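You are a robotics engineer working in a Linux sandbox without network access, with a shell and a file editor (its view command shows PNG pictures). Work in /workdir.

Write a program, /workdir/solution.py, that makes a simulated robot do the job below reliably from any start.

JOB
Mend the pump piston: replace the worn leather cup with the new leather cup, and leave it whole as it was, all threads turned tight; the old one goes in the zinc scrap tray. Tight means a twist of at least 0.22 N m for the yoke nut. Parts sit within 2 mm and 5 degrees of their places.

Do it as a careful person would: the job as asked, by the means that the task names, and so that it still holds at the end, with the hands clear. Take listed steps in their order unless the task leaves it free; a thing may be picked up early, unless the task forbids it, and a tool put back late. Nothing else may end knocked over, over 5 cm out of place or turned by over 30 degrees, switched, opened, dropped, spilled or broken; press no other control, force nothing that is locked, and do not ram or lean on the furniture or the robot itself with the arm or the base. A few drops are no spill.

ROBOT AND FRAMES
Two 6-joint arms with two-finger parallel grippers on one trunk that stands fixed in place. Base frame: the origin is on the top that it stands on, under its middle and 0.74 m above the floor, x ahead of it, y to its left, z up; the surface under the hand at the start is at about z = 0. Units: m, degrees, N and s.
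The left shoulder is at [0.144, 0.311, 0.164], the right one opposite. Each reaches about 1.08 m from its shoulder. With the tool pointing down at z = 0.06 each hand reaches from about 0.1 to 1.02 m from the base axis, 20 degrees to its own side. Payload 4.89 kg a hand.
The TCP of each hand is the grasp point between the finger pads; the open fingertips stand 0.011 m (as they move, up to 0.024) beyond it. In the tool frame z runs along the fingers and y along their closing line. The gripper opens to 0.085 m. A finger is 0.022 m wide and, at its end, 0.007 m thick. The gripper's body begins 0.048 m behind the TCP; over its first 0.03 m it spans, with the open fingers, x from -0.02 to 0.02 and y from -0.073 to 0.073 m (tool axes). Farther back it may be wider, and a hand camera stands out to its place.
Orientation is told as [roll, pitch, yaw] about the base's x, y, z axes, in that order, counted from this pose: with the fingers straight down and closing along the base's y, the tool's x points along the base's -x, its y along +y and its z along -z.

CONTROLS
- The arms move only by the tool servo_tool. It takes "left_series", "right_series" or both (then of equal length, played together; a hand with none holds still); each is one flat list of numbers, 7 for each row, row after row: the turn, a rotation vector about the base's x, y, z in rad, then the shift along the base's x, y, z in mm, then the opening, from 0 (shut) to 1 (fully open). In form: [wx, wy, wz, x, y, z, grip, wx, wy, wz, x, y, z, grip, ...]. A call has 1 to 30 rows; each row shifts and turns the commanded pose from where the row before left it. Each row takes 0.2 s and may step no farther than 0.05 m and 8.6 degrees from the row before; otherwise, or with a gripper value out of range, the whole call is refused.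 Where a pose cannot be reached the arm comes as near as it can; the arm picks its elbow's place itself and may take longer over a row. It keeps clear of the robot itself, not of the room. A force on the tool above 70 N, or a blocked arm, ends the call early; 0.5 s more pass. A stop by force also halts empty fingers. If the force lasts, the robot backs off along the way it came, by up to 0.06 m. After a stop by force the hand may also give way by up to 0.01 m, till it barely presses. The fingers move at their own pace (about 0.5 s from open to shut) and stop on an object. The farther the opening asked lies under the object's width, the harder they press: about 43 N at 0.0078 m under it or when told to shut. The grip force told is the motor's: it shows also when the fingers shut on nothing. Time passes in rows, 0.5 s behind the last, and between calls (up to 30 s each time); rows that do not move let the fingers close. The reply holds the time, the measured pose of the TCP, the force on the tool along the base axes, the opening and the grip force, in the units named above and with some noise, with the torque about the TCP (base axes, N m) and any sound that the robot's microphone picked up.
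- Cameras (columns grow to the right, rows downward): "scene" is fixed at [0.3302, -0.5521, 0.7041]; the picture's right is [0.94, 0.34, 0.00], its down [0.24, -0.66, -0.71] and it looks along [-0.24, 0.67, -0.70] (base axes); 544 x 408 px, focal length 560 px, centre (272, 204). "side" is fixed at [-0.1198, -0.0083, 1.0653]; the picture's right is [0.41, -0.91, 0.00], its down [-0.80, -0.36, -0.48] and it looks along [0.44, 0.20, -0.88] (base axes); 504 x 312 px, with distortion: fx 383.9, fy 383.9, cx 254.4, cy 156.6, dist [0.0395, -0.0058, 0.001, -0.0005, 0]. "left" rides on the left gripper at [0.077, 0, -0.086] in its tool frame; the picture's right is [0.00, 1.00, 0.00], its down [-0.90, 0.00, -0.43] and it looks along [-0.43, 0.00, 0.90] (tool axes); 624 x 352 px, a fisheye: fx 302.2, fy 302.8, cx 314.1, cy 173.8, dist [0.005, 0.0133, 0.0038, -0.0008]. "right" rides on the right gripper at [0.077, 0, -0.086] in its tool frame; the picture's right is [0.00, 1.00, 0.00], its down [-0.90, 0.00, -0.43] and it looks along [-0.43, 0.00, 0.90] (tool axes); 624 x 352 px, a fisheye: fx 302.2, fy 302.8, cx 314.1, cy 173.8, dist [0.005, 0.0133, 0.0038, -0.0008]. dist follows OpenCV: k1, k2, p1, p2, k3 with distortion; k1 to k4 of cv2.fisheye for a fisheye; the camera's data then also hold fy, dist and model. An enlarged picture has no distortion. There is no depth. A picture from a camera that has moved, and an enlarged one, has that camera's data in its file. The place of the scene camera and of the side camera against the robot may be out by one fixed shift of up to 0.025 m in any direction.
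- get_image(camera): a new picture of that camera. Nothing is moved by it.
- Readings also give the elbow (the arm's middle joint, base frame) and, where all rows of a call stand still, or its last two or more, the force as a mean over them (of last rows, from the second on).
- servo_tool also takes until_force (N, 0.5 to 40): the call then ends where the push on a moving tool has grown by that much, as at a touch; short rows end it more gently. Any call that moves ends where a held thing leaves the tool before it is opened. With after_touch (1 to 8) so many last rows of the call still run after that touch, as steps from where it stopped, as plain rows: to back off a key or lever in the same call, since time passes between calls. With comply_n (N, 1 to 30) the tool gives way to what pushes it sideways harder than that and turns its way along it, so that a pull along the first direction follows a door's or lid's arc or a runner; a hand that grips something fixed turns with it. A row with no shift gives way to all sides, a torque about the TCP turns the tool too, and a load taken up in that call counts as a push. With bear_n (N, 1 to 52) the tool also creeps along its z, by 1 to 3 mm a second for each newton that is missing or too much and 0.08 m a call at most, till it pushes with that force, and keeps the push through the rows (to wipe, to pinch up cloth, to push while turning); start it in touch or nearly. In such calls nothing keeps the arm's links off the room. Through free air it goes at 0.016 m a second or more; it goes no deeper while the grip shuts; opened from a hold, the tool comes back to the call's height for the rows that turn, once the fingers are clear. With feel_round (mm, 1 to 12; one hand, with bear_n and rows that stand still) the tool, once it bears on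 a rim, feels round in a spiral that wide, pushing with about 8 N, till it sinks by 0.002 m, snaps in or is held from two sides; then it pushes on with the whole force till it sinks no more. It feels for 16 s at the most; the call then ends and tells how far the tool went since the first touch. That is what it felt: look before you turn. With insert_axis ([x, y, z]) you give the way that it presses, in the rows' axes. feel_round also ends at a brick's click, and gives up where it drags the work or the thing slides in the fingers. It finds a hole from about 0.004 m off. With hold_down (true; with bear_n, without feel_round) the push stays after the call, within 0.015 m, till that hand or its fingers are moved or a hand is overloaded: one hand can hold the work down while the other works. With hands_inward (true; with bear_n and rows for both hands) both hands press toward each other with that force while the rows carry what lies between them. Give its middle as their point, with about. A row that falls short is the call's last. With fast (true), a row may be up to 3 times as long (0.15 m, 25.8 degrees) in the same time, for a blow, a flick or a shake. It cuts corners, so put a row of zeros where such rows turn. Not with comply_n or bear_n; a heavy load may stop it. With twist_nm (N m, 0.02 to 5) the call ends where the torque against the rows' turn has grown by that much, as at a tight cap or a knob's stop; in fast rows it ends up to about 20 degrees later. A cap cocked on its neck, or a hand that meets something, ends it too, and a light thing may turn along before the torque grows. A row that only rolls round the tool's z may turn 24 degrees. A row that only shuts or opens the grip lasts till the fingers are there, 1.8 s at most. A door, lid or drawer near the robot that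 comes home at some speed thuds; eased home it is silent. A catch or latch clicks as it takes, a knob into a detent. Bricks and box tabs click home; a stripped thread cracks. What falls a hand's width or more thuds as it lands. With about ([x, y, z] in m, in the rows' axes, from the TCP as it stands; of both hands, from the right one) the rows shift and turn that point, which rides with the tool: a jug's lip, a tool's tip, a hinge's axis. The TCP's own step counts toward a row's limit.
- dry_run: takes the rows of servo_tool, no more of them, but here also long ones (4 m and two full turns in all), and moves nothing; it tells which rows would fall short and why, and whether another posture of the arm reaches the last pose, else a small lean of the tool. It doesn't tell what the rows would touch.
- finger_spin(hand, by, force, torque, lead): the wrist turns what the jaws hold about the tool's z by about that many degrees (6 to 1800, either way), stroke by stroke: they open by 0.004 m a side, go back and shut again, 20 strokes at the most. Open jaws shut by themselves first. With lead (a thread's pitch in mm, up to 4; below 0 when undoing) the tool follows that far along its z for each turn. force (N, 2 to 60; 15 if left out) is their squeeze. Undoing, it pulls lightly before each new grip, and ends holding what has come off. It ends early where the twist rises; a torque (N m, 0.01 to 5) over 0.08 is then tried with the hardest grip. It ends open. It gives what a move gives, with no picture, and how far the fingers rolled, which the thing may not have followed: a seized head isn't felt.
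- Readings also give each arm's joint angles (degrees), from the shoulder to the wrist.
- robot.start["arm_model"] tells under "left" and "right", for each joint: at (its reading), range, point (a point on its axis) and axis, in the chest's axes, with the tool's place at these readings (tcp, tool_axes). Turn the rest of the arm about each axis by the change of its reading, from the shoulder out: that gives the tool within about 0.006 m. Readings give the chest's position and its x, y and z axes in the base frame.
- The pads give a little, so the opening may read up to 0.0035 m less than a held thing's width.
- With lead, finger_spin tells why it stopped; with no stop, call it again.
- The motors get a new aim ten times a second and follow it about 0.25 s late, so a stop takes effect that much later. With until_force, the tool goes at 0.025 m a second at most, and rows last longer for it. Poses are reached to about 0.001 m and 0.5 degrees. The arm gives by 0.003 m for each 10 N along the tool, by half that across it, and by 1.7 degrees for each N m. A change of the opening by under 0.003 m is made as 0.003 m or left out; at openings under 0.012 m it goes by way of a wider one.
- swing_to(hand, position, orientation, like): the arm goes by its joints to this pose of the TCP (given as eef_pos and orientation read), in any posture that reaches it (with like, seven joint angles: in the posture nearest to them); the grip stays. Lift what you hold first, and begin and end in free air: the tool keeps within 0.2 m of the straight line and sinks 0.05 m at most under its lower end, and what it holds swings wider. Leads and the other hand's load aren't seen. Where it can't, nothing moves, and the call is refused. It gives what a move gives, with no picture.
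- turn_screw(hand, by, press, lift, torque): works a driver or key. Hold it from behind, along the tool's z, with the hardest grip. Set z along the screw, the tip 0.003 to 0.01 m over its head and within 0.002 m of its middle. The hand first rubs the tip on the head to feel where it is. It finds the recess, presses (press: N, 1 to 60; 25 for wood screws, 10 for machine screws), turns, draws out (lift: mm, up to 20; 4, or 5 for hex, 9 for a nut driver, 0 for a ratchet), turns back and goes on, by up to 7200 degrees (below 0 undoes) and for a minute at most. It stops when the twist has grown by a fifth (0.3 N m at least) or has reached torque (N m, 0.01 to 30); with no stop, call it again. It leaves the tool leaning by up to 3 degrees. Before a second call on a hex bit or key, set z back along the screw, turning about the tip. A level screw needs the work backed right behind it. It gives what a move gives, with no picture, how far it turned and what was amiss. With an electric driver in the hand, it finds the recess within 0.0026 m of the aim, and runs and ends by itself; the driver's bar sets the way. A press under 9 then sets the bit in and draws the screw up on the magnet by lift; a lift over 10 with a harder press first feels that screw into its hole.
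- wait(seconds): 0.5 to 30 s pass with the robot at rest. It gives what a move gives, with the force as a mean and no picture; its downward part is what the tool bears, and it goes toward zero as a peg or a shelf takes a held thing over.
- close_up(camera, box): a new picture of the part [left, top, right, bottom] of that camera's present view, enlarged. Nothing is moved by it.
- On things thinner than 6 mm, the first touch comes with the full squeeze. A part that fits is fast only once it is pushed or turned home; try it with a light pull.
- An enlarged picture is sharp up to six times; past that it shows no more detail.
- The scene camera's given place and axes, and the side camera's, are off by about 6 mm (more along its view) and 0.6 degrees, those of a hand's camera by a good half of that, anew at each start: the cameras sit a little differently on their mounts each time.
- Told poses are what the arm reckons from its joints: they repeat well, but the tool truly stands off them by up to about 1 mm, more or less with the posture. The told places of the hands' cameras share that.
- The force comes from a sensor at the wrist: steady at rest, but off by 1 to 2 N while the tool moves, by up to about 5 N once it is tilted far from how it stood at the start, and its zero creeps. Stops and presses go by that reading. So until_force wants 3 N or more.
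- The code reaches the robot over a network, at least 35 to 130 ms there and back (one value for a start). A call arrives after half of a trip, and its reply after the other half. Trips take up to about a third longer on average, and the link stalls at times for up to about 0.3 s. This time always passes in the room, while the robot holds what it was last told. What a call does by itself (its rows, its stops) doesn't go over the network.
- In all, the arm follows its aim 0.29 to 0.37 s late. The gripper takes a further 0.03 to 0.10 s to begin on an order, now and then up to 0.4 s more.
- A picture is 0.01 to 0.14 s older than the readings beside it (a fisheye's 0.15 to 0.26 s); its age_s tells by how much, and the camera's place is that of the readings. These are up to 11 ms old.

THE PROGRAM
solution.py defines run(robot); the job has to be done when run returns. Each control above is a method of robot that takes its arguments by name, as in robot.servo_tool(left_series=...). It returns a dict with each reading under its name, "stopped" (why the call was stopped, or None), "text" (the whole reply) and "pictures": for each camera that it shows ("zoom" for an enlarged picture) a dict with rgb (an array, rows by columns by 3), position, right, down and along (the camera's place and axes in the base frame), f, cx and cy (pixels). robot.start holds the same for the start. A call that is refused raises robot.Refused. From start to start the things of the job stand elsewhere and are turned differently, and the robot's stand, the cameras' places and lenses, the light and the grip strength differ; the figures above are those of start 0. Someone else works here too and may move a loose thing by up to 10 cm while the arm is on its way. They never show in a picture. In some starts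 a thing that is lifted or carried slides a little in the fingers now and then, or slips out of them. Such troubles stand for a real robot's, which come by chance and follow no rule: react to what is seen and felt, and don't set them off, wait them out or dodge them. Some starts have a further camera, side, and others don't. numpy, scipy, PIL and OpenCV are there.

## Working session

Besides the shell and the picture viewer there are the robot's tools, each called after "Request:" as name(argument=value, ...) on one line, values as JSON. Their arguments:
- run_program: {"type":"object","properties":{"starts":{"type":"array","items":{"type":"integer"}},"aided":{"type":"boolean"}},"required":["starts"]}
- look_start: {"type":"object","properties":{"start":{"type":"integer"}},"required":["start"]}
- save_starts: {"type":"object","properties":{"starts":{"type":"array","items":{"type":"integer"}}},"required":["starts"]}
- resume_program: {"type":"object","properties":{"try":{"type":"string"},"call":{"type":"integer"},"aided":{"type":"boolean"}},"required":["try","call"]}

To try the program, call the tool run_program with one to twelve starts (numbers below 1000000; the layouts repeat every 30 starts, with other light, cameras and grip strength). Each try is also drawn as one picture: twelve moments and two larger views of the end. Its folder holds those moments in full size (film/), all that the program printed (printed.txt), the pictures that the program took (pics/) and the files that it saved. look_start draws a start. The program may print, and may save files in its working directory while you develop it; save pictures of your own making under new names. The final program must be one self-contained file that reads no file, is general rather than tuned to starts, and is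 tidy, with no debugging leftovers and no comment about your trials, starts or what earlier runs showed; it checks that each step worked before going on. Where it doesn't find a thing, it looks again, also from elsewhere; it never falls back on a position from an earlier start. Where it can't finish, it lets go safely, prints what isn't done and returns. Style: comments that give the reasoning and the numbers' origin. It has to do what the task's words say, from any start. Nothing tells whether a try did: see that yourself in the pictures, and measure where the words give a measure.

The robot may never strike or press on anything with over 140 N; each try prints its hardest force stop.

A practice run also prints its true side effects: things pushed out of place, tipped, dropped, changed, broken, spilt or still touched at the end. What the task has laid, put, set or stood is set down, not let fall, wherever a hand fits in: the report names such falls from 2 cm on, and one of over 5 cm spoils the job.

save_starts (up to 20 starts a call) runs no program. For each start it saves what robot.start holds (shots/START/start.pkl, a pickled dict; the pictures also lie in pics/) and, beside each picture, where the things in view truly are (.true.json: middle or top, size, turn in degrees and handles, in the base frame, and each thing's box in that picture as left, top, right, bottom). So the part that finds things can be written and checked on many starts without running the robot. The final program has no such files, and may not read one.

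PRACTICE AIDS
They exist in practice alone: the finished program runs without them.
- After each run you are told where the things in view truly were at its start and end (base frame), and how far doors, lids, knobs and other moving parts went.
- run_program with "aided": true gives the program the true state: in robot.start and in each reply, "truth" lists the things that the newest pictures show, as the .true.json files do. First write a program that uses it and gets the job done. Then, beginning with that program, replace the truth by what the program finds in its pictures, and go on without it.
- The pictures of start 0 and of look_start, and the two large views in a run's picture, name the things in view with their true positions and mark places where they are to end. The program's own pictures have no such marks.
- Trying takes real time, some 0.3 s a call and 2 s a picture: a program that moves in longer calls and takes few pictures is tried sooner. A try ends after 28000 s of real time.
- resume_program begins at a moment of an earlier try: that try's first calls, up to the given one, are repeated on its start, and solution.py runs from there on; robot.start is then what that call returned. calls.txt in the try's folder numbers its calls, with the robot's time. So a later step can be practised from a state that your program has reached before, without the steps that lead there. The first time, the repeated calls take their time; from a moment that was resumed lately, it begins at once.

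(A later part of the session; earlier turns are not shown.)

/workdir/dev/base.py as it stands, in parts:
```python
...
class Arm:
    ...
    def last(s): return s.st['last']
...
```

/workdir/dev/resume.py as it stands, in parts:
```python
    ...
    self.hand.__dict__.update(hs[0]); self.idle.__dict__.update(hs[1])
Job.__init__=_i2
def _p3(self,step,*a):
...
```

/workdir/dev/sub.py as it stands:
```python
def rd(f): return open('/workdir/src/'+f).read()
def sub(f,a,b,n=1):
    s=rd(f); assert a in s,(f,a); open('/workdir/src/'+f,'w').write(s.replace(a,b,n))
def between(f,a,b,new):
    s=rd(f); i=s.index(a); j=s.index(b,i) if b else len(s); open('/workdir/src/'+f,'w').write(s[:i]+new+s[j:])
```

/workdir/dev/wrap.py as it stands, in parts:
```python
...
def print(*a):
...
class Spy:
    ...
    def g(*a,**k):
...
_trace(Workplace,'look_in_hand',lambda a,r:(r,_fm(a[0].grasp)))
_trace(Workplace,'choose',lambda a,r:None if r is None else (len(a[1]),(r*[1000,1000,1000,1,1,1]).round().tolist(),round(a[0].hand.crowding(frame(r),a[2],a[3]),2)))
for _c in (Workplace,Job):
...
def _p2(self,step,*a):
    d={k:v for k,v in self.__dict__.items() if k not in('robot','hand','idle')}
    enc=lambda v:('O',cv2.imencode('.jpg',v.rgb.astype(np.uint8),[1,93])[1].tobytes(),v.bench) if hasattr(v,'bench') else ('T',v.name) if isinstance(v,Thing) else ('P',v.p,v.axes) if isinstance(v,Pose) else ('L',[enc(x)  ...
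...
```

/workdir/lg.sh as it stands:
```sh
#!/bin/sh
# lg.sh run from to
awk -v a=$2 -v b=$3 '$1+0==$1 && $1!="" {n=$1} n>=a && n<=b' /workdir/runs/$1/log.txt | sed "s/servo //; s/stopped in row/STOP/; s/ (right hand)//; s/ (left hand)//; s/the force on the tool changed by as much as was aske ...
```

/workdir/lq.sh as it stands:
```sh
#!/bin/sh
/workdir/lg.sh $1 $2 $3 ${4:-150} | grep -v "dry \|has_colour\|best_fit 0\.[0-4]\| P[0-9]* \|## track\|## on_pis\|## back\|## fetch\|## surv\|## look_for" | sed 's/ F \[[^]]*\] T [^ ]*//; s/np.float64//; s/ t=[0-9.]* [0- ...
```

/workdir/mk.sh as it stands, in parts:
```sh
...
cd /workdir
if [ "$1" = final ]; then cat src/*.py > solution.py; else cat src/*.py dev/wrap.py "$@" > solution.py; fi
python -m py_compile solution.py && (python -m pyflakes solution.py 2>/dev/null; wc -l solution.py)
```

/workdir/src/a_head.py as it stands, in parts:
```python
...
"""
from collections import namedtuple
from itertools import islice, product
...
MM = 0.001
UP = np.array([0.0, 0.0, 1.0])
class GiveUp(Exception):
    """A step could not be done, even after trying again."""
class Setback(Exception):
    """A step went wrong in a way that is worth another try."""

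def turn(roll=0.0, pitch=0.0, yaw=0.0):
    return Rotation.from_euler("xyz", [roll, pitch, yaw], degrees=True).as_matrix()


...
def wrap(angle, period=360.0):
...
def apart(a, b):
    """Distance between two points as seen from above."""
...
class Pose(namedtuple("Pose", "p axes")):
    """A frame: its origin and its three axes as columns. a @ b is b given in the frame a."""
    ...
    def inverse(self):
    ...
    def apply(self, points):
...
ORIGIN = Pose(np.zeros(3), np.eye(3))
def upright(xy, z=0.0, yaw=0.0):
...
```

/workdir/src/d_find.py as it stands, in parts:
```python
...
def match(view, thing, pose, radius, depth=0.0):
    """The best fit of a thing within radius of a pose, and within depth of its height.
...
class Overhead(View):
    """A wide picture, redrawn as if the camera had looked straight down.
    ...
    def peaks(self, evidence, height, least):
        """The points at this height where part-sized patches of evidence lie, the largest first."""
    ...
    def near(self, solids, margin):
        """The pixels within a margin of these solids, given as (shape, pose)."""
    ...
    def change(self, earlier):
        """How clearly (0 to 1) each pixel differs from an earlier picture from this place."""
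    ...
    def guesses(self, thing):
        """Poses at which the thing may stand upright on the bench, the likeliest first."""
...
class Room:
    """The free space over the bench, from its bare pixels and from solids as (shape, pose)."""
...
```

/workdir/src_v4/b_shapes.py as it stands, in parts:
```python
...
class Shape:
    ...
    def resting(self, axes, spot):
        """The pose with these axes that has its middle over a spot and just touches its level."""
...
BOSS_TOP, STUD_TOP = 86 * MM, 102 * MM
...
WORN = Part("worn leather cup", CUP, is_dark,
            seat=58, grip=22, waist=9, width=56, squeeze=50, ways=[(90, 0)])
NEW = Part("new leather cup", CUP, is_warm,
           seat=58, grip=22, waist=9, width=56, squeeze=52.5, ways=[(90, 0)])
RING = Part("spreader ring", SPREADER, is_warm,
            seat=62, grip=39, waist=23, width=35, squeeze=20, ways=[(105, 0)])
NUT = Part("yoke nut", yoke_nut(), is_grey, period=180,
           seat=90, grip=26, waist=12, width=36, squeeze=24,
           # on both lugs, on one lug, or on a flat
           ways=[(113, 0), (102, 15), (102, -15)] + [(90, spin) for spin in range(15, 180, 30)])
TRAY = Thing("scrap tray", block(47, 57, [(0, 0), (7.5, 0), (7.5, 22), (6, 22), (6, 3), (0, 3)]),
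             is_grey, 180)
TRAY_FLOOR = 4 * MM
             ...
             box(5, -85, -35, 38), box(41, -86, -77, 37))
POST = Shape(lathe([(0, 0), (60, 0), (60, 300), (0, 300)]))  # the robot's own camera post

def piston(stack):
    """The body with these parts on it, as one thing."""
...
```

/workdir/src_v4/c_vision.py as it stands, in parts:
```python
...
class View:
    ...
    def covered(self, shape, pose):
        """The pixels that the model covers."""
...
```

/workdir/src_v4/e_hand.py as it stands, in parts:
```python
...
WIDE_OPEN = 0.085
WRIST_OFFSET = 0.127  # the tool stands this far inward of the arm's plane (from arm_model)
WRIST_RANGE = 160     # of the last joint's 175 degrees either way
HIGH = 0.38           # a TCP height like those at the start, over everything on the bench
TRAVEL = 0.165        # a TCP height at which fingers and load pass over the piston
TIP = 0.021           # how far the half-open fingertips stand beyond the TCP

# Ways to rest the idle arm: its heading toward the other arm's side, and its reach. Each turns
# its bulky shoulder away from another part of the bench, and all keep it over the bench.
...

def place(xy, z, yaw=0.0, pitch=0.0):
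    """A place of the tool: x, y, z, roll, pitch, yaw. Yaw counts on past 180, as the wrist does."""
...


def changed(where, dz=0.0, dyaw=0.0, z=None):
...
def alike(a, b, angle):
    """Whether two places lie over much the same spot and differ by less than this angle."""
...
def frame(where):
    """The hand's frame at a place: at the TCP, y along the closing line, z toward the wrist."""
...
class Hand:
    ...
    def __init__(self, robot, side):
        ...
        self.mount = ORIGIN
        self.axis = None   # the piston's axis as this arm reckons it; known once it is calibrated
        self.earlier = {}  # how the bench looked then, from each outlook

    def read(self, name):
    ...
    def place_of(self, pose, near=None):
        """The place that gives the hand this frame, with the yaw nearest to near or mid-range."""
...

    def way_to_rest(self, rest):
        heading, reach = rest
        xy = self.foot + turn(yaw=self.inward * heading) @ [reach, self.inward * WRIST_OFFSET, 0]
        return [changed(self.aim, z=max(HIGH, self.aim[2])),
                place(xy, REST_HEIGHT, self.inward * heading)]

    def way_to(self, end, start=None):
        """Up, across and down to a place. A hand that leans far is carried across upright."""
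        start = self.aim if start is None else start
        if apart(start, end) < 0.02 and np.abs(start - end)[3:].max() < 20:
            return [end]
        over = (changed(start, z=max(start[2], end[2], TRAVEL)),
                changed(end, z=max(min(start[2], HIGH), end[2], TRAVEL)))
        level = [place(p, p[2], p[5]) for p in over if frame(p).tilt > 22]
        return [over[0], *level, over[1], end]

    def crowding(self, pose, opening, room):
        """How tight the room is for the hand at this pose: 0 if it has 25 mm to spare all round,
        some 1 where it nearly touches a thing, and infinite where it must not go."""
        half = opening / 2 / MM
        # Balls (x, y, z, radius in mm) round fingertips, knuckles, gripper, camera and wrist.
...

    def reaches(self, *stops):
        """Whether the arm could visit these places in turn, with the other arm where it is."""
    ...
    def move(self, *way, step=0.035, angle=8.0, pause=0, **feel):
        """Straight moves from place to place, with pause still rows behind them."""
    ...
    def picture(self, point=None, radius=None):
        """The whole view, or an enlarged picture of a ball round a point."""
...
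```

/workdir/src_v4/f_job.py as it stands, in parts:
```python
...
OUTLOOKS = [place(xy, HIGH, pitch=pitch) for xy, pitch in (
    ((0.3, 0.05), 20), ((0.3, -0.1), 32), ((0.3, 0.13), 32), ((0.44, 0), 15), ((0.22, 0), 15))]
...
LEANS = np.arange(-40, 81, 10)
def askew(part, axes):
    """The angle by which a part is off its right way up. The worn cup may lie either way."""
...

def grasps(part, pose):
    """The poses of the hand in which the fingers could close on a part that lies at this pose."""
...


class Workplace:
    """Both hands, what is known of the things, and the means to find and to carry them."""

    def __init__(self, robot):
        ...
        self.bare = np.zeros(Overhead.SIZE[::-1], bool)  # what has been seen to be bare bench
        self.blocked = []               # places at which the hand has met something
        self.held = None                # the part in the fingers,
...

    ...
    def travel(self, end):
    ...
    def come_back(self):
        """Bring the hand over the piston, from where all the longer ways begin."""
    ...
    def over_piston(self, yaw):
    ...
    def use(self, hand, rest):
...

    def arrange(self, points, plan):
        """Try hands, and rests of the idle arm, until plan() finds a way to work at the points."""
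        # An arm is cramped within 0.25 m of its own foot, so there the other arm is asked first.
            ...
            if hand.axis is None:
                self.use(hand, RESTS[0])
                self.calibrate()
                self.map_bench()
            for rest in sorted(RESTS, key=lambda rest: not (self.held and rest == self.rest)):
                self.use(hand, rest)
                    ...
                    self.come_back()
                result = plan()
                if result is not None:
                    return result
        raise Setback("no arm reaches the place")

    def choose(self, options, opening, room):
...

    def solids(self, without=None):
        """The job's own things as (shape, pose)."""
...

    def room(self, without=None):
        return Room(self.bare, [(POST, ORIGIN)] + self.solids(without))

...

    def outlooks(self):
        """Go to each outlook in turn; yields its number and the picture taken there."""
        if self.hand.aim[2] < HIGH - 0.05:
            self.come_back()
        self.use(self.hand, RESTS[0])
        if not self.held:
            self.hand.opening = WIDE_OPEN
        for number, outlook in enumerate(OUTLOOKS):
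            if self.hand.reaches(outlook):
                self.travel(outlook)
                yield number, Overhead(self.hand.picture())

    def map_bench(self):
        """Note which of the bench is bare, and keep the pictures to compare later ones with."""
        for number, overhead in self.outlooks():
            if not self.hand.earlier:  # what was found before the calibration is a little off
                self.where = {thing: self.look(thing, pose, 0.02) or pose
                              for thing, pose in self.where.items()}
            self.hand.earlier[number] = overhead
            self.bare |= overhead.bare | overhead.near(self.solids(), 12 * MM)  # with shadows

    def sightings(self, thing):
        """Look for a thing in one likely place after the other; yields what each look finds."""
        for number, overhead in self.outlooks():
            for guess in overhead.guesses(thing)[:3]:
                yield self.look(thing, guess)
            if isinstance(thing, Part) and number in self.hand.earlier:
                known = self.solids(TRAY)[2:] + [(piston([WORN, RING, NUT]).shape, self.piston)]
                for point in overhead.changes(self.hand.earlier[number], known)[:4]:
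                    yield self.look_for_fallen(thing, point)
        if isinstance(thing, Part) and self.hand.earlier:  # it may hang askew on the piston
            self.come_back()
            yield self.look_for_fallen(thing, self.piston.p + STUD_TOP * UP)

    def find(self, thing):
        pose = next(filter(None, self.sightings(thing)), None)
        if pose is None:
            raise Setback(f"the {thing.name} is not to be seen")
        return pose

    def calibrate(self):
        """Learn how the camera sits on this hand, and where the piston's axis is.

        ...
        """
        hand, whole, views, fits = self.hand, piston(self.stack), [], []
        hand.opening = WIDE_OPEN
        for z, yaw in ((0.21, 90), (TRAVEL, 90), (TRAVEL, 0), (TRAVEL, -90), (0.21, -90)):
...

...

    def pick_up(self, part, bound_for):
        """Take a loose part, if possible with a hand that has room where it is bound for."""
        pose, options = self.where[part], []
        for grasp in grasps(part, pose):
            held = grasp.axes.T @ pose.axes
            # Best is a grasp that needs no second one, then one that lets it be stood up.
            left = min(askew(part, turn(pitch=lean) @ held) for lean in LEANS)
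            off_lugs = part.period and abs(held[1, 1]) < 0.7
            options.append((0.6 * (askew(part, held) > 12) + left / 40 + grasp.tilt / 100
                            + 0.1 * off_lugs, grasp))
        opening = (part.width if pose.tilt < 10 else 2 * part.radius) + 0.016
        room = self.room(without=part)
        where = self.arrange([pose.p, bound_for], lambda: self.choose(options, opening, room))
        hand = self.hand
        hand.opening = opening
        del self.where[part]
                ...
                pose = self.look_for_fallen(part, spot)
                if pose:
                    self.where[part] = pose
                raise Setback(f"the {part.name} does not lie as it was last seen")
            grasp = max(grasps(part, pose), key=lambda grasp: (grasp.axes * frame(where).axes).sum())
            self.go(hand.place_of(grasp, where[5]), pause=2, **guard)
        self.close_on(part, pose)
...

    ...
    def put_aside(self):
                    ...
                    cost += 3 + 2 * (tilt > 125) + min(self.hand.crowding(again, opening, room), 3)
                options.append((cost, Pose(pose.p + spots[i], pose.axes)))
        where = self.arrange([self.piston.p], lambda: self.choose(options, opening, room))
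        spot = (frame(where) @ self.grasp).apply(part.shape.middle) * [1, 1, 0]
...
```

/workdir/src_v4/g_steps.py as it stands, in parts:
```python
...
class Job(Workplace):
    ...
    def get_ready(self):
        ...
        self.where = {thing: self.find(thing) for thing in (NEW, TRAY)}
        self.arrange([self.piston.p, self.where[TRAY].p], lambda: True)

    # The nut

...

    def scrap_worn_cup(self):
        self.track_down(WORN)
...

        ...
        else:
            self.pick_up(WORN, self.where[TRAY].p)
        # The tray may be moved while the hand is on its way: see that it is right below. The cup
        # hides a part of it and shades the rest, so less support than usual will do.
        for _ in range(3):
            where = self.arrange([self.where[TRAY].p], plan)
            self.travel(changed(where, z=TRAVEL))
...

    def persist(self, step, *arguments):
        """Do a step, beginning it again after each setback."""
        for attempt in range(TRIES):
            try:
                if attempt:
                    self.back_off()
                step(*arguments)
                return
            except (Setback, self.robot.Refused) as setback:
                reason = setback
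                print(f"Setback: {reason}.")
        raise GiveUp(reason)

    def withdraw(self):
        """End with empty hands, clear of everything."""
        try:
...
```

View /workdir/runs/033_start60/film.png

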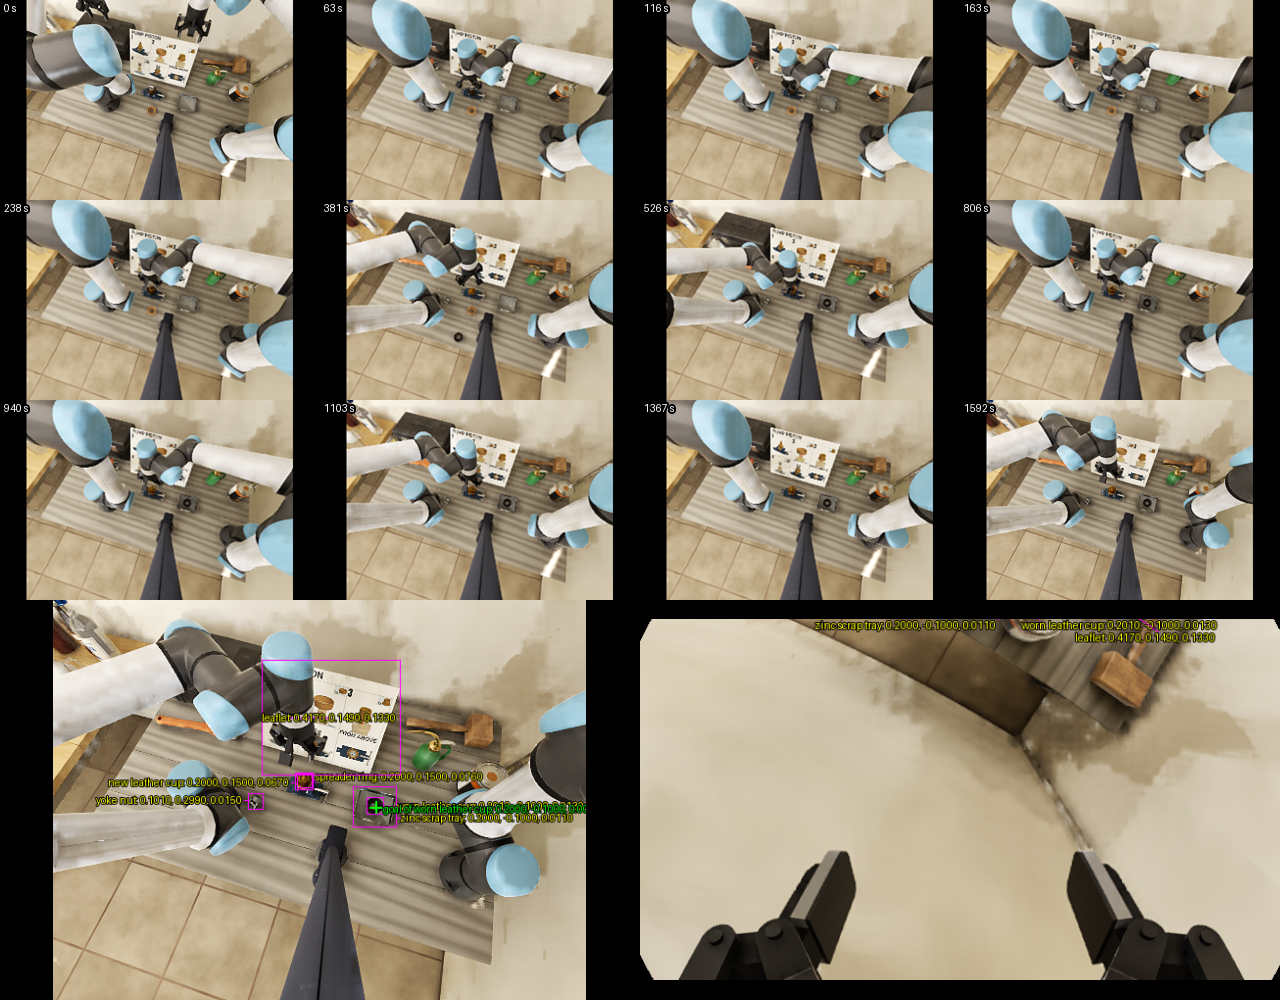

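```bash
cd /workdir && python - <<'EOF'
exec(open('dev/sub.py').read())
between('e_hand.py','# Ways to rest','def place(','''# Ways to rest the idle arm: its heading toward the other arm's side, its reach and its height.
# Each turns its bulky shoulder away from another part of the bench. The last turns it right to
# the back, with the arm drawn up tall so that it needs no room beside the bench.
RESTS = ((0, 0.44, 0.58), (25, 0.25, 0.58), (25, 0.44, 0.58), (-60, 0.32, 0.58), (130, 0.2, 0.68))


''')
between('e_hand.py','    def way_to_rest','    def way_to(self','''    def way_to_rest(self, rest):
        """Up, and then in an arc round the arm's foot."""
        way = [changed(self.aim, z=max(HIGH, self.aim[2]))]
        reach = np.sqrt(max(apart(self.aim, self.foot) ** 2 - WRIST_OFFSET ** 2, 0))
        now = (self.heading(self.aim), reach, way[0][2], self.aim[5])
        then = (self.inward * rest[0], *rest[1:], self.inward * rest[0])
        for heading, reach, z, yaw in np.linspace(now, then, 6)[1:]:
            xy = self.foot + turn(yaw=heading) @ [reach, self.inward * WRIST_OFFSET, 0]
            way.append(place(xy, z, yaw))
        return way

''')
EOF
cat > dev/x.py <<'EOF'
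def _run(robot):
    j=Job(robot)
    for a,b,s in ((j.hand,j.idle,1),(j.idle,j.hand,-1)):
        print('rest0',b.move(*b.way_to_rest(RESTS[0])))
        print('hub',a.move(*a.way_to(place((0.2,0.1*s),0.2,40*s))))
        for rest in (RESTS[0],RESTS[3],(130,0.2,0.68),(100,0.2,0.68))[:4 if s>0 else 3]:
            print(a.side,rest,b.move(*b.way_to_rest(rest)),b.read('joint angles').tolist())
            for r in (0.115,0.14,0.18):
                out=[]
                for be in (-20,20,60,100):
                    xy=b.foot+turn(yaw=b.inward*be)@[r,0,0]
                    out.append(''.join('#' if a.reaches(place(xy,0.03,a.heading(xy)+y)) else '.' for y in (-135,-90,-45,0,45,90,135)))
                print('  ',r,*out)
        b.move(*b.way_to_rest(RESTS[0]))
EOF
./mk.sh dev/x.py
```

```text
1619 solution.py
```

Request:
run_program(starts=[60], aided=true)

```text
start 60: the program ran to its end; ended at 125 s after 603 calls; force stops 0; side effects: none; picture: runs/034_start60/film.png
truly, at the start (base frame, m): new leather cup middle [0.08, 0.118, 0.009], turned 179.0 degrees; spreader ring middle [0.2, 0.15, 0.076], turned -90.0 degrees; yoke nut middle [0.2, 0.15, 0.11], turned -90.0 degrees; worn leather cup middle [0.2, 0.15, 0.067], turned -90.0 degrees; scrap top [0.2, -0.1, 0.004], turned -90.0 degrees; tool box lid middle [0.519, 0.6, 0.167], turned to -0.0 degrees (shut 0.0, open 105.0); tool box middle [0.52, 0.6, 0.062], turned -92.0 degrees; leaflet middle [0.41, 0.151, 0.133], turned -90.0 degrees; pipe wrench middle [0.33, 0.62, 0.015], turned -84.0 degrees; oil can middle [0.42, -0.21, 0.093], turned -75.0 degrees; zinc scrap tray middle [0.2, -0.1, 0.011], turned -90.0 degrees
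truly, at the end (base frame, m): new leather cup middle [0.08, 0.118, 0.009], turned 179.0 degrees; spreader ring middle [0.2, 0.15, 0.076], turned -90.0 degrees; yoke nut middle [0.2, 0.15, 0.11], turned -90.0 degrees; worn leather cup middle [0.2, 0.15, 0.067], turned -90.0 degrees; scrap top [0.2, -0.1, 0.004], turned -90.0 degrees; zinc scrap tray middle [0.2, -0.1, 0.011], turned -90.0 degrees; oil can middle [0.42, -0.21, 0.093], turned -75.0 degrees; leaflet middle [0.41, 0.151, 0.133], turned -90.0 degrees; wood varnish tin middle [0.36, -0.42, 0.059], turned -90.0 degrees
truly, parts that move: tool box lid turns from 0 (shut) to 105 (open) degrees: -0 at the start, -0 to -0 on the way, -0 at the end
[1 t=3.1] rest0 False
[2 t=6.2] hub False
[3 t=8.2] right (0, 0.44, 0.58) False [-0.9, 3.2, 0.0, 50.2, 53.3, 90.0, -0.9]
[31 t=8.2]    0.115 ....... ....... ....... .......
[59 t=8.2]    0.14 ....... ....... ....... .......
[87 t=8.2]    0.18 ....... #.##### ....... .......
[88 t=21.7] right (-60, 0.32, 0.58) False [-61.6, -12.5, 0.0, 64.3, 51.9, 89.7, -1.6]
[116 t=21.7]    0.115 ....... ....... ....... .......
[144 t=21.7]    0.14 ....... ....... ....... .......
[172 t=21.7]    0.18 ....... ....... ....... ######.
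[174 t=39.3] right (130, 0.2, 0.68) False [128.4, -12.6, 0.0, 41.4, 28.9, 90.3, -1.6]
[202 t=39.3]    0.115 ....... ....... ....... .......
[230 t=39.3]    0.14 ....... .....#. ....#.. ...#...
[258 t=39.3]    0.18 ....... ####### ####### #######
[259 t=50.9] right (100, 0.2, 0.68) False [97.6, -12.6, 0.0, 41.2, 28.4, 89.9, -2.3]
[287 t=50.9]    0.115 ....... ....... ....... .......
[315 t=50.9]    0.14 ....... .....#. ....#.. ...#...
[343 t=50.9]    0.18 ....... ####### ####### #######
[345 t=71.5] rest0 False
[346 t=76.8] hub False
[347 t=78.7] left (0, 0.44, 0.58) False [-0.9, 2.9, 0.0, 50.6, 53.7, 90.0, -1.0]
[375 t=78.7]    0.115 ....... ....... ....... .......
[403 t=78.7]    0.14 ....... ....... ....... .......
[431 t=78.7]    0.18 ....... #####.# ....... .......
[432 t=92.0] left (-60, 0.32, 0.58) False [-61.5, -12.5, 0.0, 64.3, 51.8, 89.8, -1.4]
[460 t=92.0]    0.115 ....... ....... ....... .......
[488 t=92.0]    0.14 ....... ....... ....... .......
[516 t=92.0]    0.18 ....... ....... ....... .######
[518 t=109.2] left (130, 0.2, 0.68) False [128.2, -12.6, 0.0, 41.4, 28.6, 90.2, -1.8]
[546 t=109.2]    0.115 ....... ....... ....... .......
[574 t=109.2]    0.14 ....... .#..... ..#.... ...#...
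[602 t=109.2]    0.18 ....... ####### ####### #######
cpu 1 robot 125.2
```

```bash
cd /workdir && python - <<'EOF'
import glob,re,ast
for f in sorted(glob.glob('runs/0[23]*/log.txt')):
    if f<'runs/022': continue
    L=open(f).read().split('\n'); ctx=''
    for i,l in enumerate(L):
        if l.startswith(('## pick_up','## put_aside','## scrap')): ctx=l
        m=re.match(r'\s+choose \((\d+), (\[.*\]), (?:np.float64\()?([\d.]+)',l)
        if m and float(m[3])>1.2:
            nxt=next(x for x in L[i:]+['PRINT'] if x.startswith(('PRINT','## put_as','## line','## pick','####','## start')))
            print(f[5:-8],ctx[3:],m[2].replace('.0',''),m[3],'=>',nxt[:70])
EOF
```

```text
025_start18 pick_up new leather cup  [93, 50, 26, 0, 0, -20] 20.47 => ## line_up 
025_start30 pick_up new leather cup  [81, 118, 22, 0, 0, 220] 66.88 => ## line_up 
033_start37 pick_up worn leather cup  [141, 50, 22, 0, 0, 180] 18.87 => #### STEP g after call 444
033_start37 pick_up spreader ring  [364, -530, 34, 0, 40, -111] 8.41 => PRINT Setback: the hand was stopped on its way.
033_start47 pick_up worn leather cup  [227, -26, 38, 0, -30, -180] 8.79 => PRINT Setback: the worn leather cup does not lie as it was last seen.
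033_start47 pick_up worn leather cup  [226, -33, 38, 0, -30, -180] 9.4 => PRINT Setback: the worn leather cup does not lie as it was last seen.
033_start47 pick_up worn leather cup  [227, -25, 38, 0, -30, -180] 8.68 => PRINT Setback: the worn leather cup does not lie as it was last seen.
033_start47 pick_up worn leather cup  [226, -27, 39, 0, -30, -180] 8.87 => PRINT Setback: the worn leather cup does not lie as it was last seen.
033_start47 pick_up worn leather cup  [226, -33, 38, 0, -30, -180] 9.29 => PRINT Setback: the worn leather cup does not lie as it was last seen.
033_start47 pick_up worn leather cup  [227, -25, 37, 0, -40, -179] 8.86 => PRINT Setback: the worn leather cup does not lie as it was last seen.
033_start47 pick_up worn leather cup  [508, 522, 43, 0, -20, -58] 21.1 => PRINT Setback: the hand was stopped on its way.
033_start60 pick_up worn leather cup  [-102, 145, 22, 0, 0, 0] 1.37 => #### STEP g after call 303
033_start64 pick_up spreader ring  [660, -375, 27, 0, 40, 61] 1.46 => PRINT Setback: the hand was stopped on its way.
```

```bash
cd /workdir && python - <<'EOF'
exec(open('dev/sub.py').read())
# --- hand: high ways far from the piston
between('e_hand.py','    def way_to(self','    def crowding','''    def way_to(self, end, start=None):
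        """Up, across and down to a place. A hand that leans far is carried across upright."""
        start = self.aim if start is None else start
        if apart(start, end) < 0.02 and np.abs(start - end)[3:].max() < 20:
            return [end]
        # Beyond the job's own things, which lie close round the piston, tall things may stand.
        far = self.axis is not None and max(apart(start, self.axis), apart(end, self.axis)) > 0.3
        height = max(end[2], HIGH if far else TRAVEL)
        over = (changed(start, z=max(start[2], height)),
                changed(end, z=max(min(start[2], HIGH), height)))
        level = [place(p, p[2], p[5]) for p in over if frame(p).tilt > 22]
        return [over[0], *level, over[1], end]

''')
sub('e_hand.py','''        self.axis = None   # the piston's axis as this arm reckons it; known once it is calibrated
        self.earlier = {}  # how the bench looked then, from each outlook
''','''        self.axis = None  # the piston's axis as this arm reckons it; known once it is calibrated
''')
# --- grasps
between('f_job.py','def grasps(','class Workplace','''def grasps(part, pose, anyhow):
    """The poses of the hand in which the fingers could close on a part that lies at this pose.

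    anyhow: from all sides, just to get it out of a tight spot.
    """
    found = []
    if anyhow:
        found += [Pose(pose.apply(part.shape.middle), turn(0, lean, yaw)) @ upright((0, 0), 0.008)
                  for yaw in range(0, 360, 15) for lean in LEANS]
    if pose.tilt < 35:  # along its axis
        found += [pose @ upright((0, 0), part.grip, yaw)
                  for yaw in range(0, 360, 90 if part.period else 20)]
    if pose.tilt > 10:  # with the closing line level and across its axis, 10 mm up the pads
        bearing = np.degrees(np.arctan2(pose.axes[1, 2], pose.axes[0, 2]))
        yaws = range(0, 360, 20) if pose.tilt > 160 else (bearing, bearing + 180)
        found += [Pose(pose.apply(part.waist * UP), turn(0, lean, yaw)) @ upright((0, 0), 0.011)
                  for yaw in yaws for lean in LEANS]
    # Where the fingertips would touch the bench, the hand stays back along its own axis.
    tips = np.array([(x, y, -TIP) for x in (-0.011, 0.011) for y in (-0.03, 0.03)])
    return [grasp @ upright((0, 0), max(MM - grasp.apply(tips)[:, 2].min(), 0) / grasp.axes[2, 2])
            for grasp in found]


def awkwardness(part, pose, grasp):
    """Best is a grasp that needs no second one, then one that lets the part be stood up."""
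    held = grasp.axes.T @ pose.axes
    remaining = min(askew(part, turn(pitch=lean) @ held) for lean in LEANS)
    # Unless the pads close across its axis, or from end to end of a metal part, it will swivel.
    along = abs(held[1, 2])
    swivel = along if part in (WORN, NEW) else min(along, np.hypot(*held[1, :2]))
    off_lugs = part.period and abs(held[1, 1]) < 0.7
    return (0.6 * (askew(part, held) > 12) + remaining / 40 + 4 * swivel + grasp.tilt / 100
            + 0.1 * off_lugs)


''')
between('f_job.py','    def pick_up','        hand = self.hand\n        hand.opening = opening','''    def pick_up(self, part, bound_for):
        """Take a loose part, if possible with a hand that has room where it is bound for."""
        pose, room = self.where[part], self.room(without=part)
        for anyhow in (False, True):
            options = [(awkwardness(part, pose, g), g) for g in grasps(part, pose, anyhow)]
            lying = 2 * (part.shape.radius if anyhow else part.radius)
            opening = (part.width if pose.tilt < 10 else lying) + 0.016
            try:
                where = self.arrange([pose.p, bound_for], self.choose, options, opening, room)
                break
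            except OutOfReach:
                if anyhow:
                    del self.where[part]
                    raise
''')
sub('f_job.py','''                if pose:
                    self.where[part] = pose
                raise Setback(f"the {part.name} does not lie''','''                if pose:
                    self.where[part] = pose
                else:  # it may have been mistaken for something else: look from elsewhere first
                    self.tour.rotate(-1)
                raise Setback(f"the {part.name} does not lie''')
sub('f_job.py','''            grasp = max(grasps(part, pose), key=lambda grasp: (grasp.axes * frame(where).axes).sum())
''','''            grasp = max(grasps(part, pose, anyhow), key=lambda g: np.sum(g.axes * frame(where).axes))
''')
sub('f_job.py','''    def arrange(self, points, plan):
        """Try hands, and rests of the idle arm, until plan() finds a way to work at the points."""''','''    def arrange(self, points, plan, *arguments):
        """Try hands, and rests of the idle arm, until plan finds a way to work at the points."""''')
sub('f_job.py','''                self.calibrate()
                self.map_bench()
''','''                self.calibrate()
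''')
sub('f_job.py','result = plan()','result = plan(*arguments)')
sub('f_job.py','raise Setback("no arm reaches the place")','raise OutOfReach("no arm reaches the place")')
sub('f_job.py','lambda: self.choose(options, opening, room))','self.choose, options, opening, room)')
sub('f_job.py','''        self.blocked = [] ''','''        self.scout = None               # the hand that saw it so,
        self.earlier = {}               # and its pictures, by outlook
        self.tour = deque(enumerate(OUTLOOKS))
        self.blocked = [] ''')
between('f_job.py','    def outlooks','    def calibrate','''    def outlooks(self):
        """Go to each outlook in turn; yields its number and the picture taken there."""
        if self.hand.aim[2] < HIGH - 0.05:
            self.come_back()
        self.use(self.scout if self.scout and not self.held else self.hand, RESTS[0])
        if not self.held:
            self.hand.opening = WIDE_OPEN
        for number, outlook in self.tour:
            if self.hand.reaches(outlook):
                self.travel(outlook)
                yield number, Overhead(self.hand.picture())

    def map_bench(self):
        """Note which of the bench is bare, and keep the pictures to compare later ones with."""
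        self.scout = self.hand
        for number, overhead in self.outlooks():
            if not self.earlier:  # what was found before the calibration is a little off
                self.where = {thing: self.look(thing, pose, 0.02) or pose
                              for thing, pose in self.where.items()}
            self.earlier[number] = overhead
            self.bare |= overhead.bare | overhead.near(self.solids(), 12 * MM)  # with shadows

    def sightings(self, thing):
        """Look for a thing in one likely place after the other; yields what each look finds."""
        may_have_fallen = isinstance(thing, Part) and self.earlier
        for number, overhead in self.outlooks():
            for guess in overhead.guesses(thing)[:3]:
                yield self.look(thing, guess)
            if may_have_fallen and number in self.earlier:
                # A part on its side is easily taken for something else. So it only counts where
                # there was room for it, and where most of what it covers looks new.
                known = self.solids(TRAY)[2:] + [(piston([WORN, RING, NUT]).shape, self.piston)]
                new = overhead.change(self.earlier[number]) * self.bare
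                new[overhead.near(known, 3 * MM)] = 0
                for point in islice(overhead.peaks(new, 0.015, 0.25), 5):
                    pose = self.look_for_fallen(thing, point)
                    if pose and np.mean(new[overhead.covered(thing.shape, pose)] > 0) > 0.55:
                        yield pose
        for side in (-60, 60) if may_have_fallen else ():  # it may hang askew on the piston
            self.travel(self.over_piston(self.hand.heading(self.piston.p) + side))
            yield self.look_for_fallen(thing, self.piston.p + STUD_TOP * UP)

    def find(self, thing):
        pose = next(filter(None, self.sightings(thing)), None)
        if pose is None:
            raise OutOfReach(f"the {thing.name} is not to be seen")
        return pose

''')
sub('a_head.py','''def turn(''','''class OutOfReach(Setback):
    """A thing can't be seen or reached. That seldom changes, so it is worth fewer tries."""


def turn(''')
between('g_steps.py','    def persist','    def withdraw','''    def persist(self, step, *arguments):
        """Do a step, beginning it again after each setback."""
        setbacks = []
        while len(setbacks) < TRIES and sum(isinstance(s, OutOfReach) for s in setbacks) < 3:
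            try:
                if setbacks:
                    self.back_off()
                step(*arguments)
                return
            except (Setback, self.robot.Refused) as setback:
                setbacks.append(setback)
                print(f"Setback: {setback}.")
        raise GiveUp(setbacks[-1])

''')
sub('g_steps.py','''lambda: True)
''','''lambda: True)
        self.map_bench()
''')
sub('a_head.py','import namedtuple','import deque, namedtuple')
EOF
sed -n '/def pick_up/,/def set_down/p' src/f_job.py
```

```text
    def pick_up(self, part, bound_for):
        """Take a loose part, if possible with a hand that has room where it is bound for."""
        pose, room = self.where[part], self.room(without=part)
        for anyhow in (False, True):
            options = [(awkwardness(part, pose, g), g) for g in grasps(part, pose, anyhow)]
            lying = 2 * (part.shape.radius if anyhow else part.radius)
            opening = (part.width if pose.tilt < 10 else lying) + 0.016
            try:
                where = self.arrange([pose.p, bound_for], self.choose, options, opening, room)
                break
            except OutOfReach:
                if anyhow:
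                    del self.where[part]
                    raise
        hand = self.hand
        hand.opening = opening
        del self.where[part]
        self.travel(changed(where, dz=0.065))
        # It may have been moved meanwhile: look from above, and again with the fingers round it.
        for guard in ({"until_force": 6}, GENTLY):
            pose, spot = self.look(part, pose, 15 * MM), pose.apply(part.shape.middle)
            if pose is None:
                pose = self.look_for_fallen(part, spot)
                if pose:
                    self.where[part] = pose
                else:  # it may have been mistaken for something else: look from elsewhere first
                    self.tour.rotate(-1)
                raise Setback(f"the {part.name} does not lie as it was last seen")
            grasp = max(grasps(part, pose, anyhow), key=lambda g: np.sum(g.axes * frame(where).axes))
            self.go(hand.place_of(grasp, where[5]), pause=2, **guard)
        self.close_on(part, pose)
        self.go(changed(hand.aim, dz=0.04), until_force=20)

    def set_down(self, where, spot):
```

```bash
cd /workdir && python - <<'EOF'
exec(open('dev/sub.py').read())
between('f_job.py','def grasps(','def awkwardness','''def extent(part, pose, grasp):
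    """From where to where a part reaches along the closing line of a hand at the pose grasp."""
    along = (grasp.inverse() @ pose).apply(part.shape.points)[:, 1]
    return along.min(), along.max()


def grasps(part, pose):
    """The poses of the hand in which the fingers could close on a part that lies at this pose."""
    standing = pose.tilt < 35
    found = [pose @ upright((0, 0), part.grip, yaw)  # along its axis, as it goes onto the piston
             for yaw in range(0, 360, 90 if part.period else 20) if standing]
    bearing = np.degrees(np.arctan2(pose.axes[1, 2], pose.axes[0, 2]))
    for yaw, lean in product(range(0, 360, 15), LEANS):  # from all sides, 11 mm up the pads
        grasp = Pose(pose.apply(part.waist * UP), turn(0, lean, bearing + yaw))
        if not standing or (grasp.inverse() @ pose).tilt > 15:
            found.append(grasp @ upright((0, np.mean(extent(part, pose, grasp))), 0.011))
    # Where the fingertips would touch the bench, the hand stays back along its own axis.
    tips = np.array([(x, y, -TIP) for x in (-0.011, 0.011) for y in (-0.03, 0.03)])
    return [grasp @ upright((0, 0), max(MM - grasp.apply(tips)[:, 2].min(), 0) / grasp.axes[2, 2])
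            for grasp in found]


''')
sub('f_job.py','return (0.6 * (askew(part, held) > 12) +','return (2 * (askew(part, held) > 12) +')
between('f_job.py','    def arrange(self','    def solids','''    def hands_for(self, *points):
        """The hands to ask. An arm is cramped within 0.25 m of its foot, so there it comes last."""
        return sorted([self.hand, self.idle],
                      key=lambda hand: min(apart(point, hand.foot) for point in points) < 0.25)

    def arrange(self, hands, options, room):
        """Try hands, and rests of the idle arm, until one of the options is in reach: first for
        the good ones only. An option is a cost, a pose of the hand and its opening."""
        for margin, hand in product((1.5, 6), hands):
            if hand.axis is None:
                self.calibrate(hand)
            for rest in sorted(RESTS, key=lambda rest: not (self.held and rest == self.rest)):
                self.use(hand, rest)
                if hand.aim[2] > TRAVEL + 0.05:
                    self.come_back()
                where = self.choose(options, room, margin)
                if where is not None:
                    return where
        raise OutOfReach("no arm reaches the place")

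    def choose(self, options, room, margin):
        """The place of the cheapest option in reach, if that is within a margin of the best."""
        hand, ranked, refused = self.hand, [], []
        for cost, pose, opening in options:
            where = hand.place_of(pose)
            if abs(where[5] - hand.heading(where)) < WRIST_RANGE:
                cost += hand.crowding(pose, opening, room) + abs(where[5] - hand.aim[5]) / 3000
                ranked.append((cost + sum(alike(where, met, 50) for met in self.blocked), where))
        ranked.sort(key=lambda item: item[0])
        for cost, where in ranked:
            if cost >= ranked[0][0] + margin:
                break
            if not any(alike(where, other, 5 + len(refused) / 4) for other in refused):
                if hand.reaches(where):
                    return where
                refused.append(where)
        return None

''')
between('f_job.py','    def pick_up','        self.travel(changed(where, dz=0.065))','''    def pick_up(self, part, bound_for):
        """Take a loose part, if possible with a hand that has room where it is bound for."""
        pose = self.where.pop(part)

        def opening(grasp):
            return np.ptp(extent(part, pose, grasp)) + 0.015

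        options = [(awkwardness(part, pose, grasp), grasp, opening(grasp))
                   for grasp in grasps(part, pose)]
        where = self.arrange(self.hands_for(pose.p, bound_for), options, self.room())
        hand = self.hand
        hand.opening = opening(frame(where))
''')
sub('f_job.py','grasps(part, pose, anyhow)','grasps(part, pose)')
sub('f_job.py','''    def room(self, without=None):
        return Room(self.bare, [(POST, ORIGIN)] + self.solids(without))''','''    def room(self):
        return Room(self.bare, [(POST, ORIGIN)] + self.solids())''')
sub('f_job.py','''    def calibrate(self):
        """Learn how the camera sits on this hand''','''    def calibrate(self, hand):
        """Learn how the camera sits on a hand''')
sub('f_job.py','''        hand, whole, views, fits = self.hand, piston(self.stack), [], []
''','''        self.use(hand, RESTS[0])
        whole, views, fits = piston(self.stack), [], []
''')
sub('f_job.py','''pose.axes)))
        where = self.arrange([self.piston.p], self.choose, options, opening, room)''','''pose.axes), opening))
        where = self.arrange([self.hand], options, room)''')
sub('g_steps.py','self.arrange([self.piston.p, self.where[TRAY].p], lambda: True)','self.calibrate(self.hands_for(self.piston.p, self.where[TRAY].p)[0])')
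between('g_steps.py','    def scrap_worn_cup','        else:\n            self.pick_up(WORN','''    def reach_into_tray(self, hands, grasp):
        """The place of a hand that, holding the worn cup in this way, lays it flat in the tray."""
        floor = self.where[TRAY].p + TRAY_FLOOR * UP
        ways = [turn(0, lean, yaw) @ grasp.axes for lean in LEANS for yaw in range(0, 360, 30)]
        flattest = min(askew(WORN, axes) for axes in ways)
        options = [(askew(WORN, axes) / 25, WORN.shape.resting(axes, floor) @ grasp.inverse(),
                    WORN.width + 0.013)
                   for axes in ways if askew(WORN, axes) < flattest + 5 + grasp.tilt]
        return self.arrange(hands, options, self.room())

    def scrap_worn_cup(self):
        self.track_down(WORN)
        if WORN in self.where and in_tray(self.where[WORN], self.where[TRAY]):
            return
        if WORN in self.stack:
            hands = self.hands_for(self.piston.p, self.where[TRAY].p)
            self.lift_off(WORN, self.reach_into_tray(hands, upright((0, 0), -WORN.grip))[5])
''')
sub('g_steps.py','self.arrange([self.where[TRAY].p], plan)','self.reach_into_tray([self.hand], self.grasp)')
sub('b_shapes.py','(60, 300), (0, 300)]))  # the robot\'s own camera post','(60, 150), (0, 150)]))  # the foot of the robot\'s camera post')
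s=open('dev/wrap.py').read()
s=s.replace("round(a[0].hand.crowding(frame(r),a[2],a[3]),2))","round(float(a[0].hand.crowding(frame(r),0.06,a[2])),2),a[3],a[0].rest)")
s=s.replace("if k not in('robot','hand','idle')}","if k not in('robot','hand','idle','scout')}; d['scout']=self.scout and self.scout.side")
open('dev/wrap.py','w').write(s)
s=open('dev/resume.py').read()
s=s.replace("Job.__init__=_i2","""    if 'scout' in d: self.scout=[h for h in (self.hand,self.idle) if h.side==d['scout']][0]
    else: self.scout=sorted([h for h in (self.hand,self.idle) if h.earlier],key=lambda h:h.side)[-1]; self.earlier=self.scout.earlier
Job.__init__=_i2""")
open('dev/resume.py','w').write(s)
EOF
python dev/resume.py 033_start60 379 > dev/r.py; ./mk.sh dev/r.py; sed -n 378,381p runs/033_start60/calls.txt | cut -c1-100
```

```text
1666 solution.py
378 593.5 s servo_tool
379 593.6 s close_up
380 600.5 s servo_tool
381 600.6 s dry_run
```

Request:
resume_program(try="033_start60", call=379, aided=true)

```text
start 60: the program ran to its end; ended at 1102 s after 694 calls; force stops 0; side effects: none; picture: runs/035_start60/film.png
truly, at the start (base frame, m): new leather cup middle [0.08, 0.118, 0.009], turned 179.0 degrees; spreader ring middle [0.2, 0.15, 0.076], turned -90.0 degrees; yoke nut middle [0.2, 0.15, 0.11], turned -90.0 degrees; worn leather cup middle [0.2, 0.15, 0.067], turned -90.0 degrees; scrap top [0.2, -0.1, 0.004], turned -90.0 degrees; tool box lid middle [0.519, 0.6, 0.167], turned to -0.0 degrees (shut 0.0, open 105.0); tool box middle [0.52, 0.6, 0.062], turned -92.0 degrees; leaflet middle [0.41, 0.151, 0.133], turned -90.0 degrees; pipe wrench middle [0.33, 0.62, 0.015], turned -84.0 degrees; oil can middle [0.42, -0.21, 0.093], turned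 -75.0 degrees; zinc scrap tray middle [0.2, -0.1, 0.011], turned -90.0 degrees
truly, at the end (base frame, m): new leather cup middle [0.2, 0.15, 0.067], turned -170.0 degrees; spreader ring middle [0.2, 0.15, 0.076], turned 116.0 degrees; yoke nut middle [0.2, 0.15, 0.11], turned 96.0 degrees; worn leather cup middle [0.201, -0.1, 0.013], turned -81.0 degrees; scrap top [0.2, -0.1, 0.004], turned -90.0 degrees; oil can middle [0.42, -0.21, 0.093], turned -75.0 degrees; zinc scrap tray middle [0.2, -0.1, 0.011], turned -90.0 degrees; leaflet middle [0.417, 0.149, 0.133], turned -91.0 degrees
truly, parts that move: tool box lid turns from 0 (shut) to 105 (open) degrees: -0 at the start, -0 to -0 on the way, -0 at the end
[967 t=863.6] Setback: the yoke nut does not lie as it was last seen.
[1071 t=1094.9] Done: new cup fitted, ring and nut back on and tight, worn cup in the tray.
cpu 75 robot 1101.8
```

```bash
cd /workdir && ./lq.sh 035_start60 379 1010 170 | grep -v "choose None" | tail -62
```

```text
## put_aside
    choose (10800,[73.0,-117.0,26.0,-0.0,60.0,-30.0],0.1,1.5,(0,0.44,0.58))
## set_down  
956 r g24  -> [72.5,-117.8,71.3] [-0.1,59.8,-30.3] 35.7 27.2
      TRUE yoke nut [0.06,-0.11,0.072] 60.0 43 [0.045,0.099]
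    best_fit 0.85 [71.2,-117.1,56.9] [-0.0,42.4,149.6] tilt 42 n39
    look_in_hand (True,'[11.7,-0.1,-8.5] [-179.0,77.8,0.9]')
958 r g24 u5 -> [72.4,-117.8,34.2] [-0.2,59.8,-30.4] 35.7 27.4
959 r g24 u4 -> [72.5,-117.7,26.0] [-0.2,59.8,-30.3] 35.7 28.0 STOP 5: force
960 r g49  -> [72.5,-117.7,25.9] [-0.2,59.8,-30.3] 48.6 0.1
961 r g49  -> [72.2,-117.8,86.1] [-0.2,59.8,-30.3] 48.6 0.2
      TRUE yoke nut [0.079,-0.121,0.02] 55.0 0 [0.0,0.04]
    best_fit 0.79 [78.5,-121.2,-0.3] [0.0,0.0,144.5] tilt 0 n18
## pick_up yoke nut 
    choose (244,[79.0,-121.0,26.0,0.0,0.0,144.0],0.03,1.5,(0,0.44,0.58))
964 r g51  -> [78.1,-121.8,164.3] [-0.1,0.0,121.0] 52.1 0.0
965 r g51  -> [79.5,-122.2,90.3] [-0.1,0.0,144.8] 52.1 0.1
      TRUE yoke nut [0.086,-0.063,0.02] 48.0 0 [0.0,0.04]
PRINT Setback: the yoke nut does not lie as it was last seen.
968 r g51 u25 -> [79.1,-122.6,164.6] [-0.1,0.0,144.8] 52.1 0.0
## screw_on
## find yoke nut
970 r g51  -> [200.7,149.8,164.8] [-0.1,0.0,144.8] 52.1 0.1
972 r g85  -> [301.3,-101.0,380.0] [0.1,32.0,0.2] 85.1 0.0
973 r g85  -> [301.3,-101.0,380.1] [0.0,32.2,0.2] 85.1 0.1
    best_fit 0.67 [86.5,-62.9,1.3] [0.2,-0.2,137.9] tilt 0 n360
## pick_up yoke nut 
981 r g85  -> [201.3,149.3,164.6] [0.0,0.0,0.2] 84.7 0.0
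    choose (244,[87.0,-63.0,26.0,0.0,0.0,138.0],0.32,1.5,(0,0.44,0.58))
983 r g51  -> [88.0,-63.2,90.9] [-0.1,0.0,137.8] 50.9 0.1
    best_fit 0.83 [86.3,-62.5,0.2] [0.0,0.0,138.2] tilt 0 n18
985 r g51 u6 -> [87.4,-63.0,26.0] [0.0,0.1,138.3] 50.9 0.0
    best_fit 0.91 [86.1,-62.3,-0.2] [0.0,0.0,138.1] tilt 0 n18
987 r g51 u4 -> [87.1,-62.3,26.1] [0.0,0.1,138.3] 50.9 0.1
988 r g24  -> [87.2,-62.3,26.0] [0.0,0.1,137.8] 36.1 27.4
989 r g24  -> [87.1,-62.3,25.9] [0.0,0.1,137.8] 36.1 27.5
990 r g24 u20 -> [86.8,-62.8,66.0] [0.0,0.1,137.8] 36.1 27.6
## start_nut
## line_up 
991 r g24  -> [200.5,150.4,151.8] [-0.2,-0.1,-171.0] 36.1 28.3
      TRUE yoke nut [0.2,0.15,0.146] 99.0 0 [0.126,0.166]
    best_fit 0.86 [199.7,150.4,125.9] [-0.2,-0.5,-170.8] tilt 1 n39
    look_in_hand (True,'[0.7,-0.0,-25.9] [0.0,-0.4,0.2]')
993 r g24 u6 -> [200.8,150.0,132.2] [0.2,0.5,-171.0] 36.1 28.0
994 r g24 u5 -> [200.3,150.2,124.8] [0.2,0.5,-171.0] 36.1 28.2 STOP 6: force
995 r g24 {'bear_n': 5} -> [200.1,149.7,124.5] [0.2,0.4,99.3] 36.1 27.1
996 r g24 u8 -> [200.1,149.7,124.5] [0.1,0.4,99.2] 36.1 27.5 STOP 5: force
997 r g49  -> [201.2,150.0,124.4] [0.1,0.4,99.2] 49.0 0.0
998 r g56  -> [200.9,150.8,165.1] [0.0,0.1,99.2] 56.2 0.2
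      TRUE yoke nut [0.2,0.15,0.118] 10.0 0 [0.098,0.138]
    best_fit 0.89 [200.3,150.0,98.9] [0.0,-0.4,99.2] tilt 0 n18
1000 r g56  -> [201.0,150.9,165.1] [0.0,0.1,99.2] 56.2 0.0
1001 r g56 u6 -> [200.4,151.0,124.8] [0.0,0.1,99.2] 56.2 0.0
1002 r g24  -> [199.7,150.9,124.9] [0.2,0.1,99.2] 36.1 28.1
1003 r g24 {'fast': True,'twist_nm': 0.15} -> [200.4,149.7,124.4] [0.1,0.0,-26.6] 36.1 27.8
1004 r g47  -> [200.4,149.7,124.4] [0.1,0.0,-26.8] 47.1 0.0
1005 r g47 {'fast': True} -> [200.2,150.6,124.0] [0.0,-0.2,153.6] 47.1 0.0
1006 r g24  -> [200.0,150.1,124.1] [0.1,-0.2,153.6] 36.1 27.7
1007 r g24 {'fast': True,'twist_nm': 0.15} -> [200.2,150.1,123.3] [0.1,-0.1,-26.8] 36.1 28.0
1008 r g47  -> [200.2,150.1,123.3] [0.1,-0.1,-27.0] 47.1 0.1
1009 r g47 {'fast': True} -> [200.5,150.9,123.0] [0.0,0.0,153.6] 47.1 0.0
1010 r g24  -> [199.9,150.0,123.2] [0.2,0.0,153.7] 36.1 27.9
```

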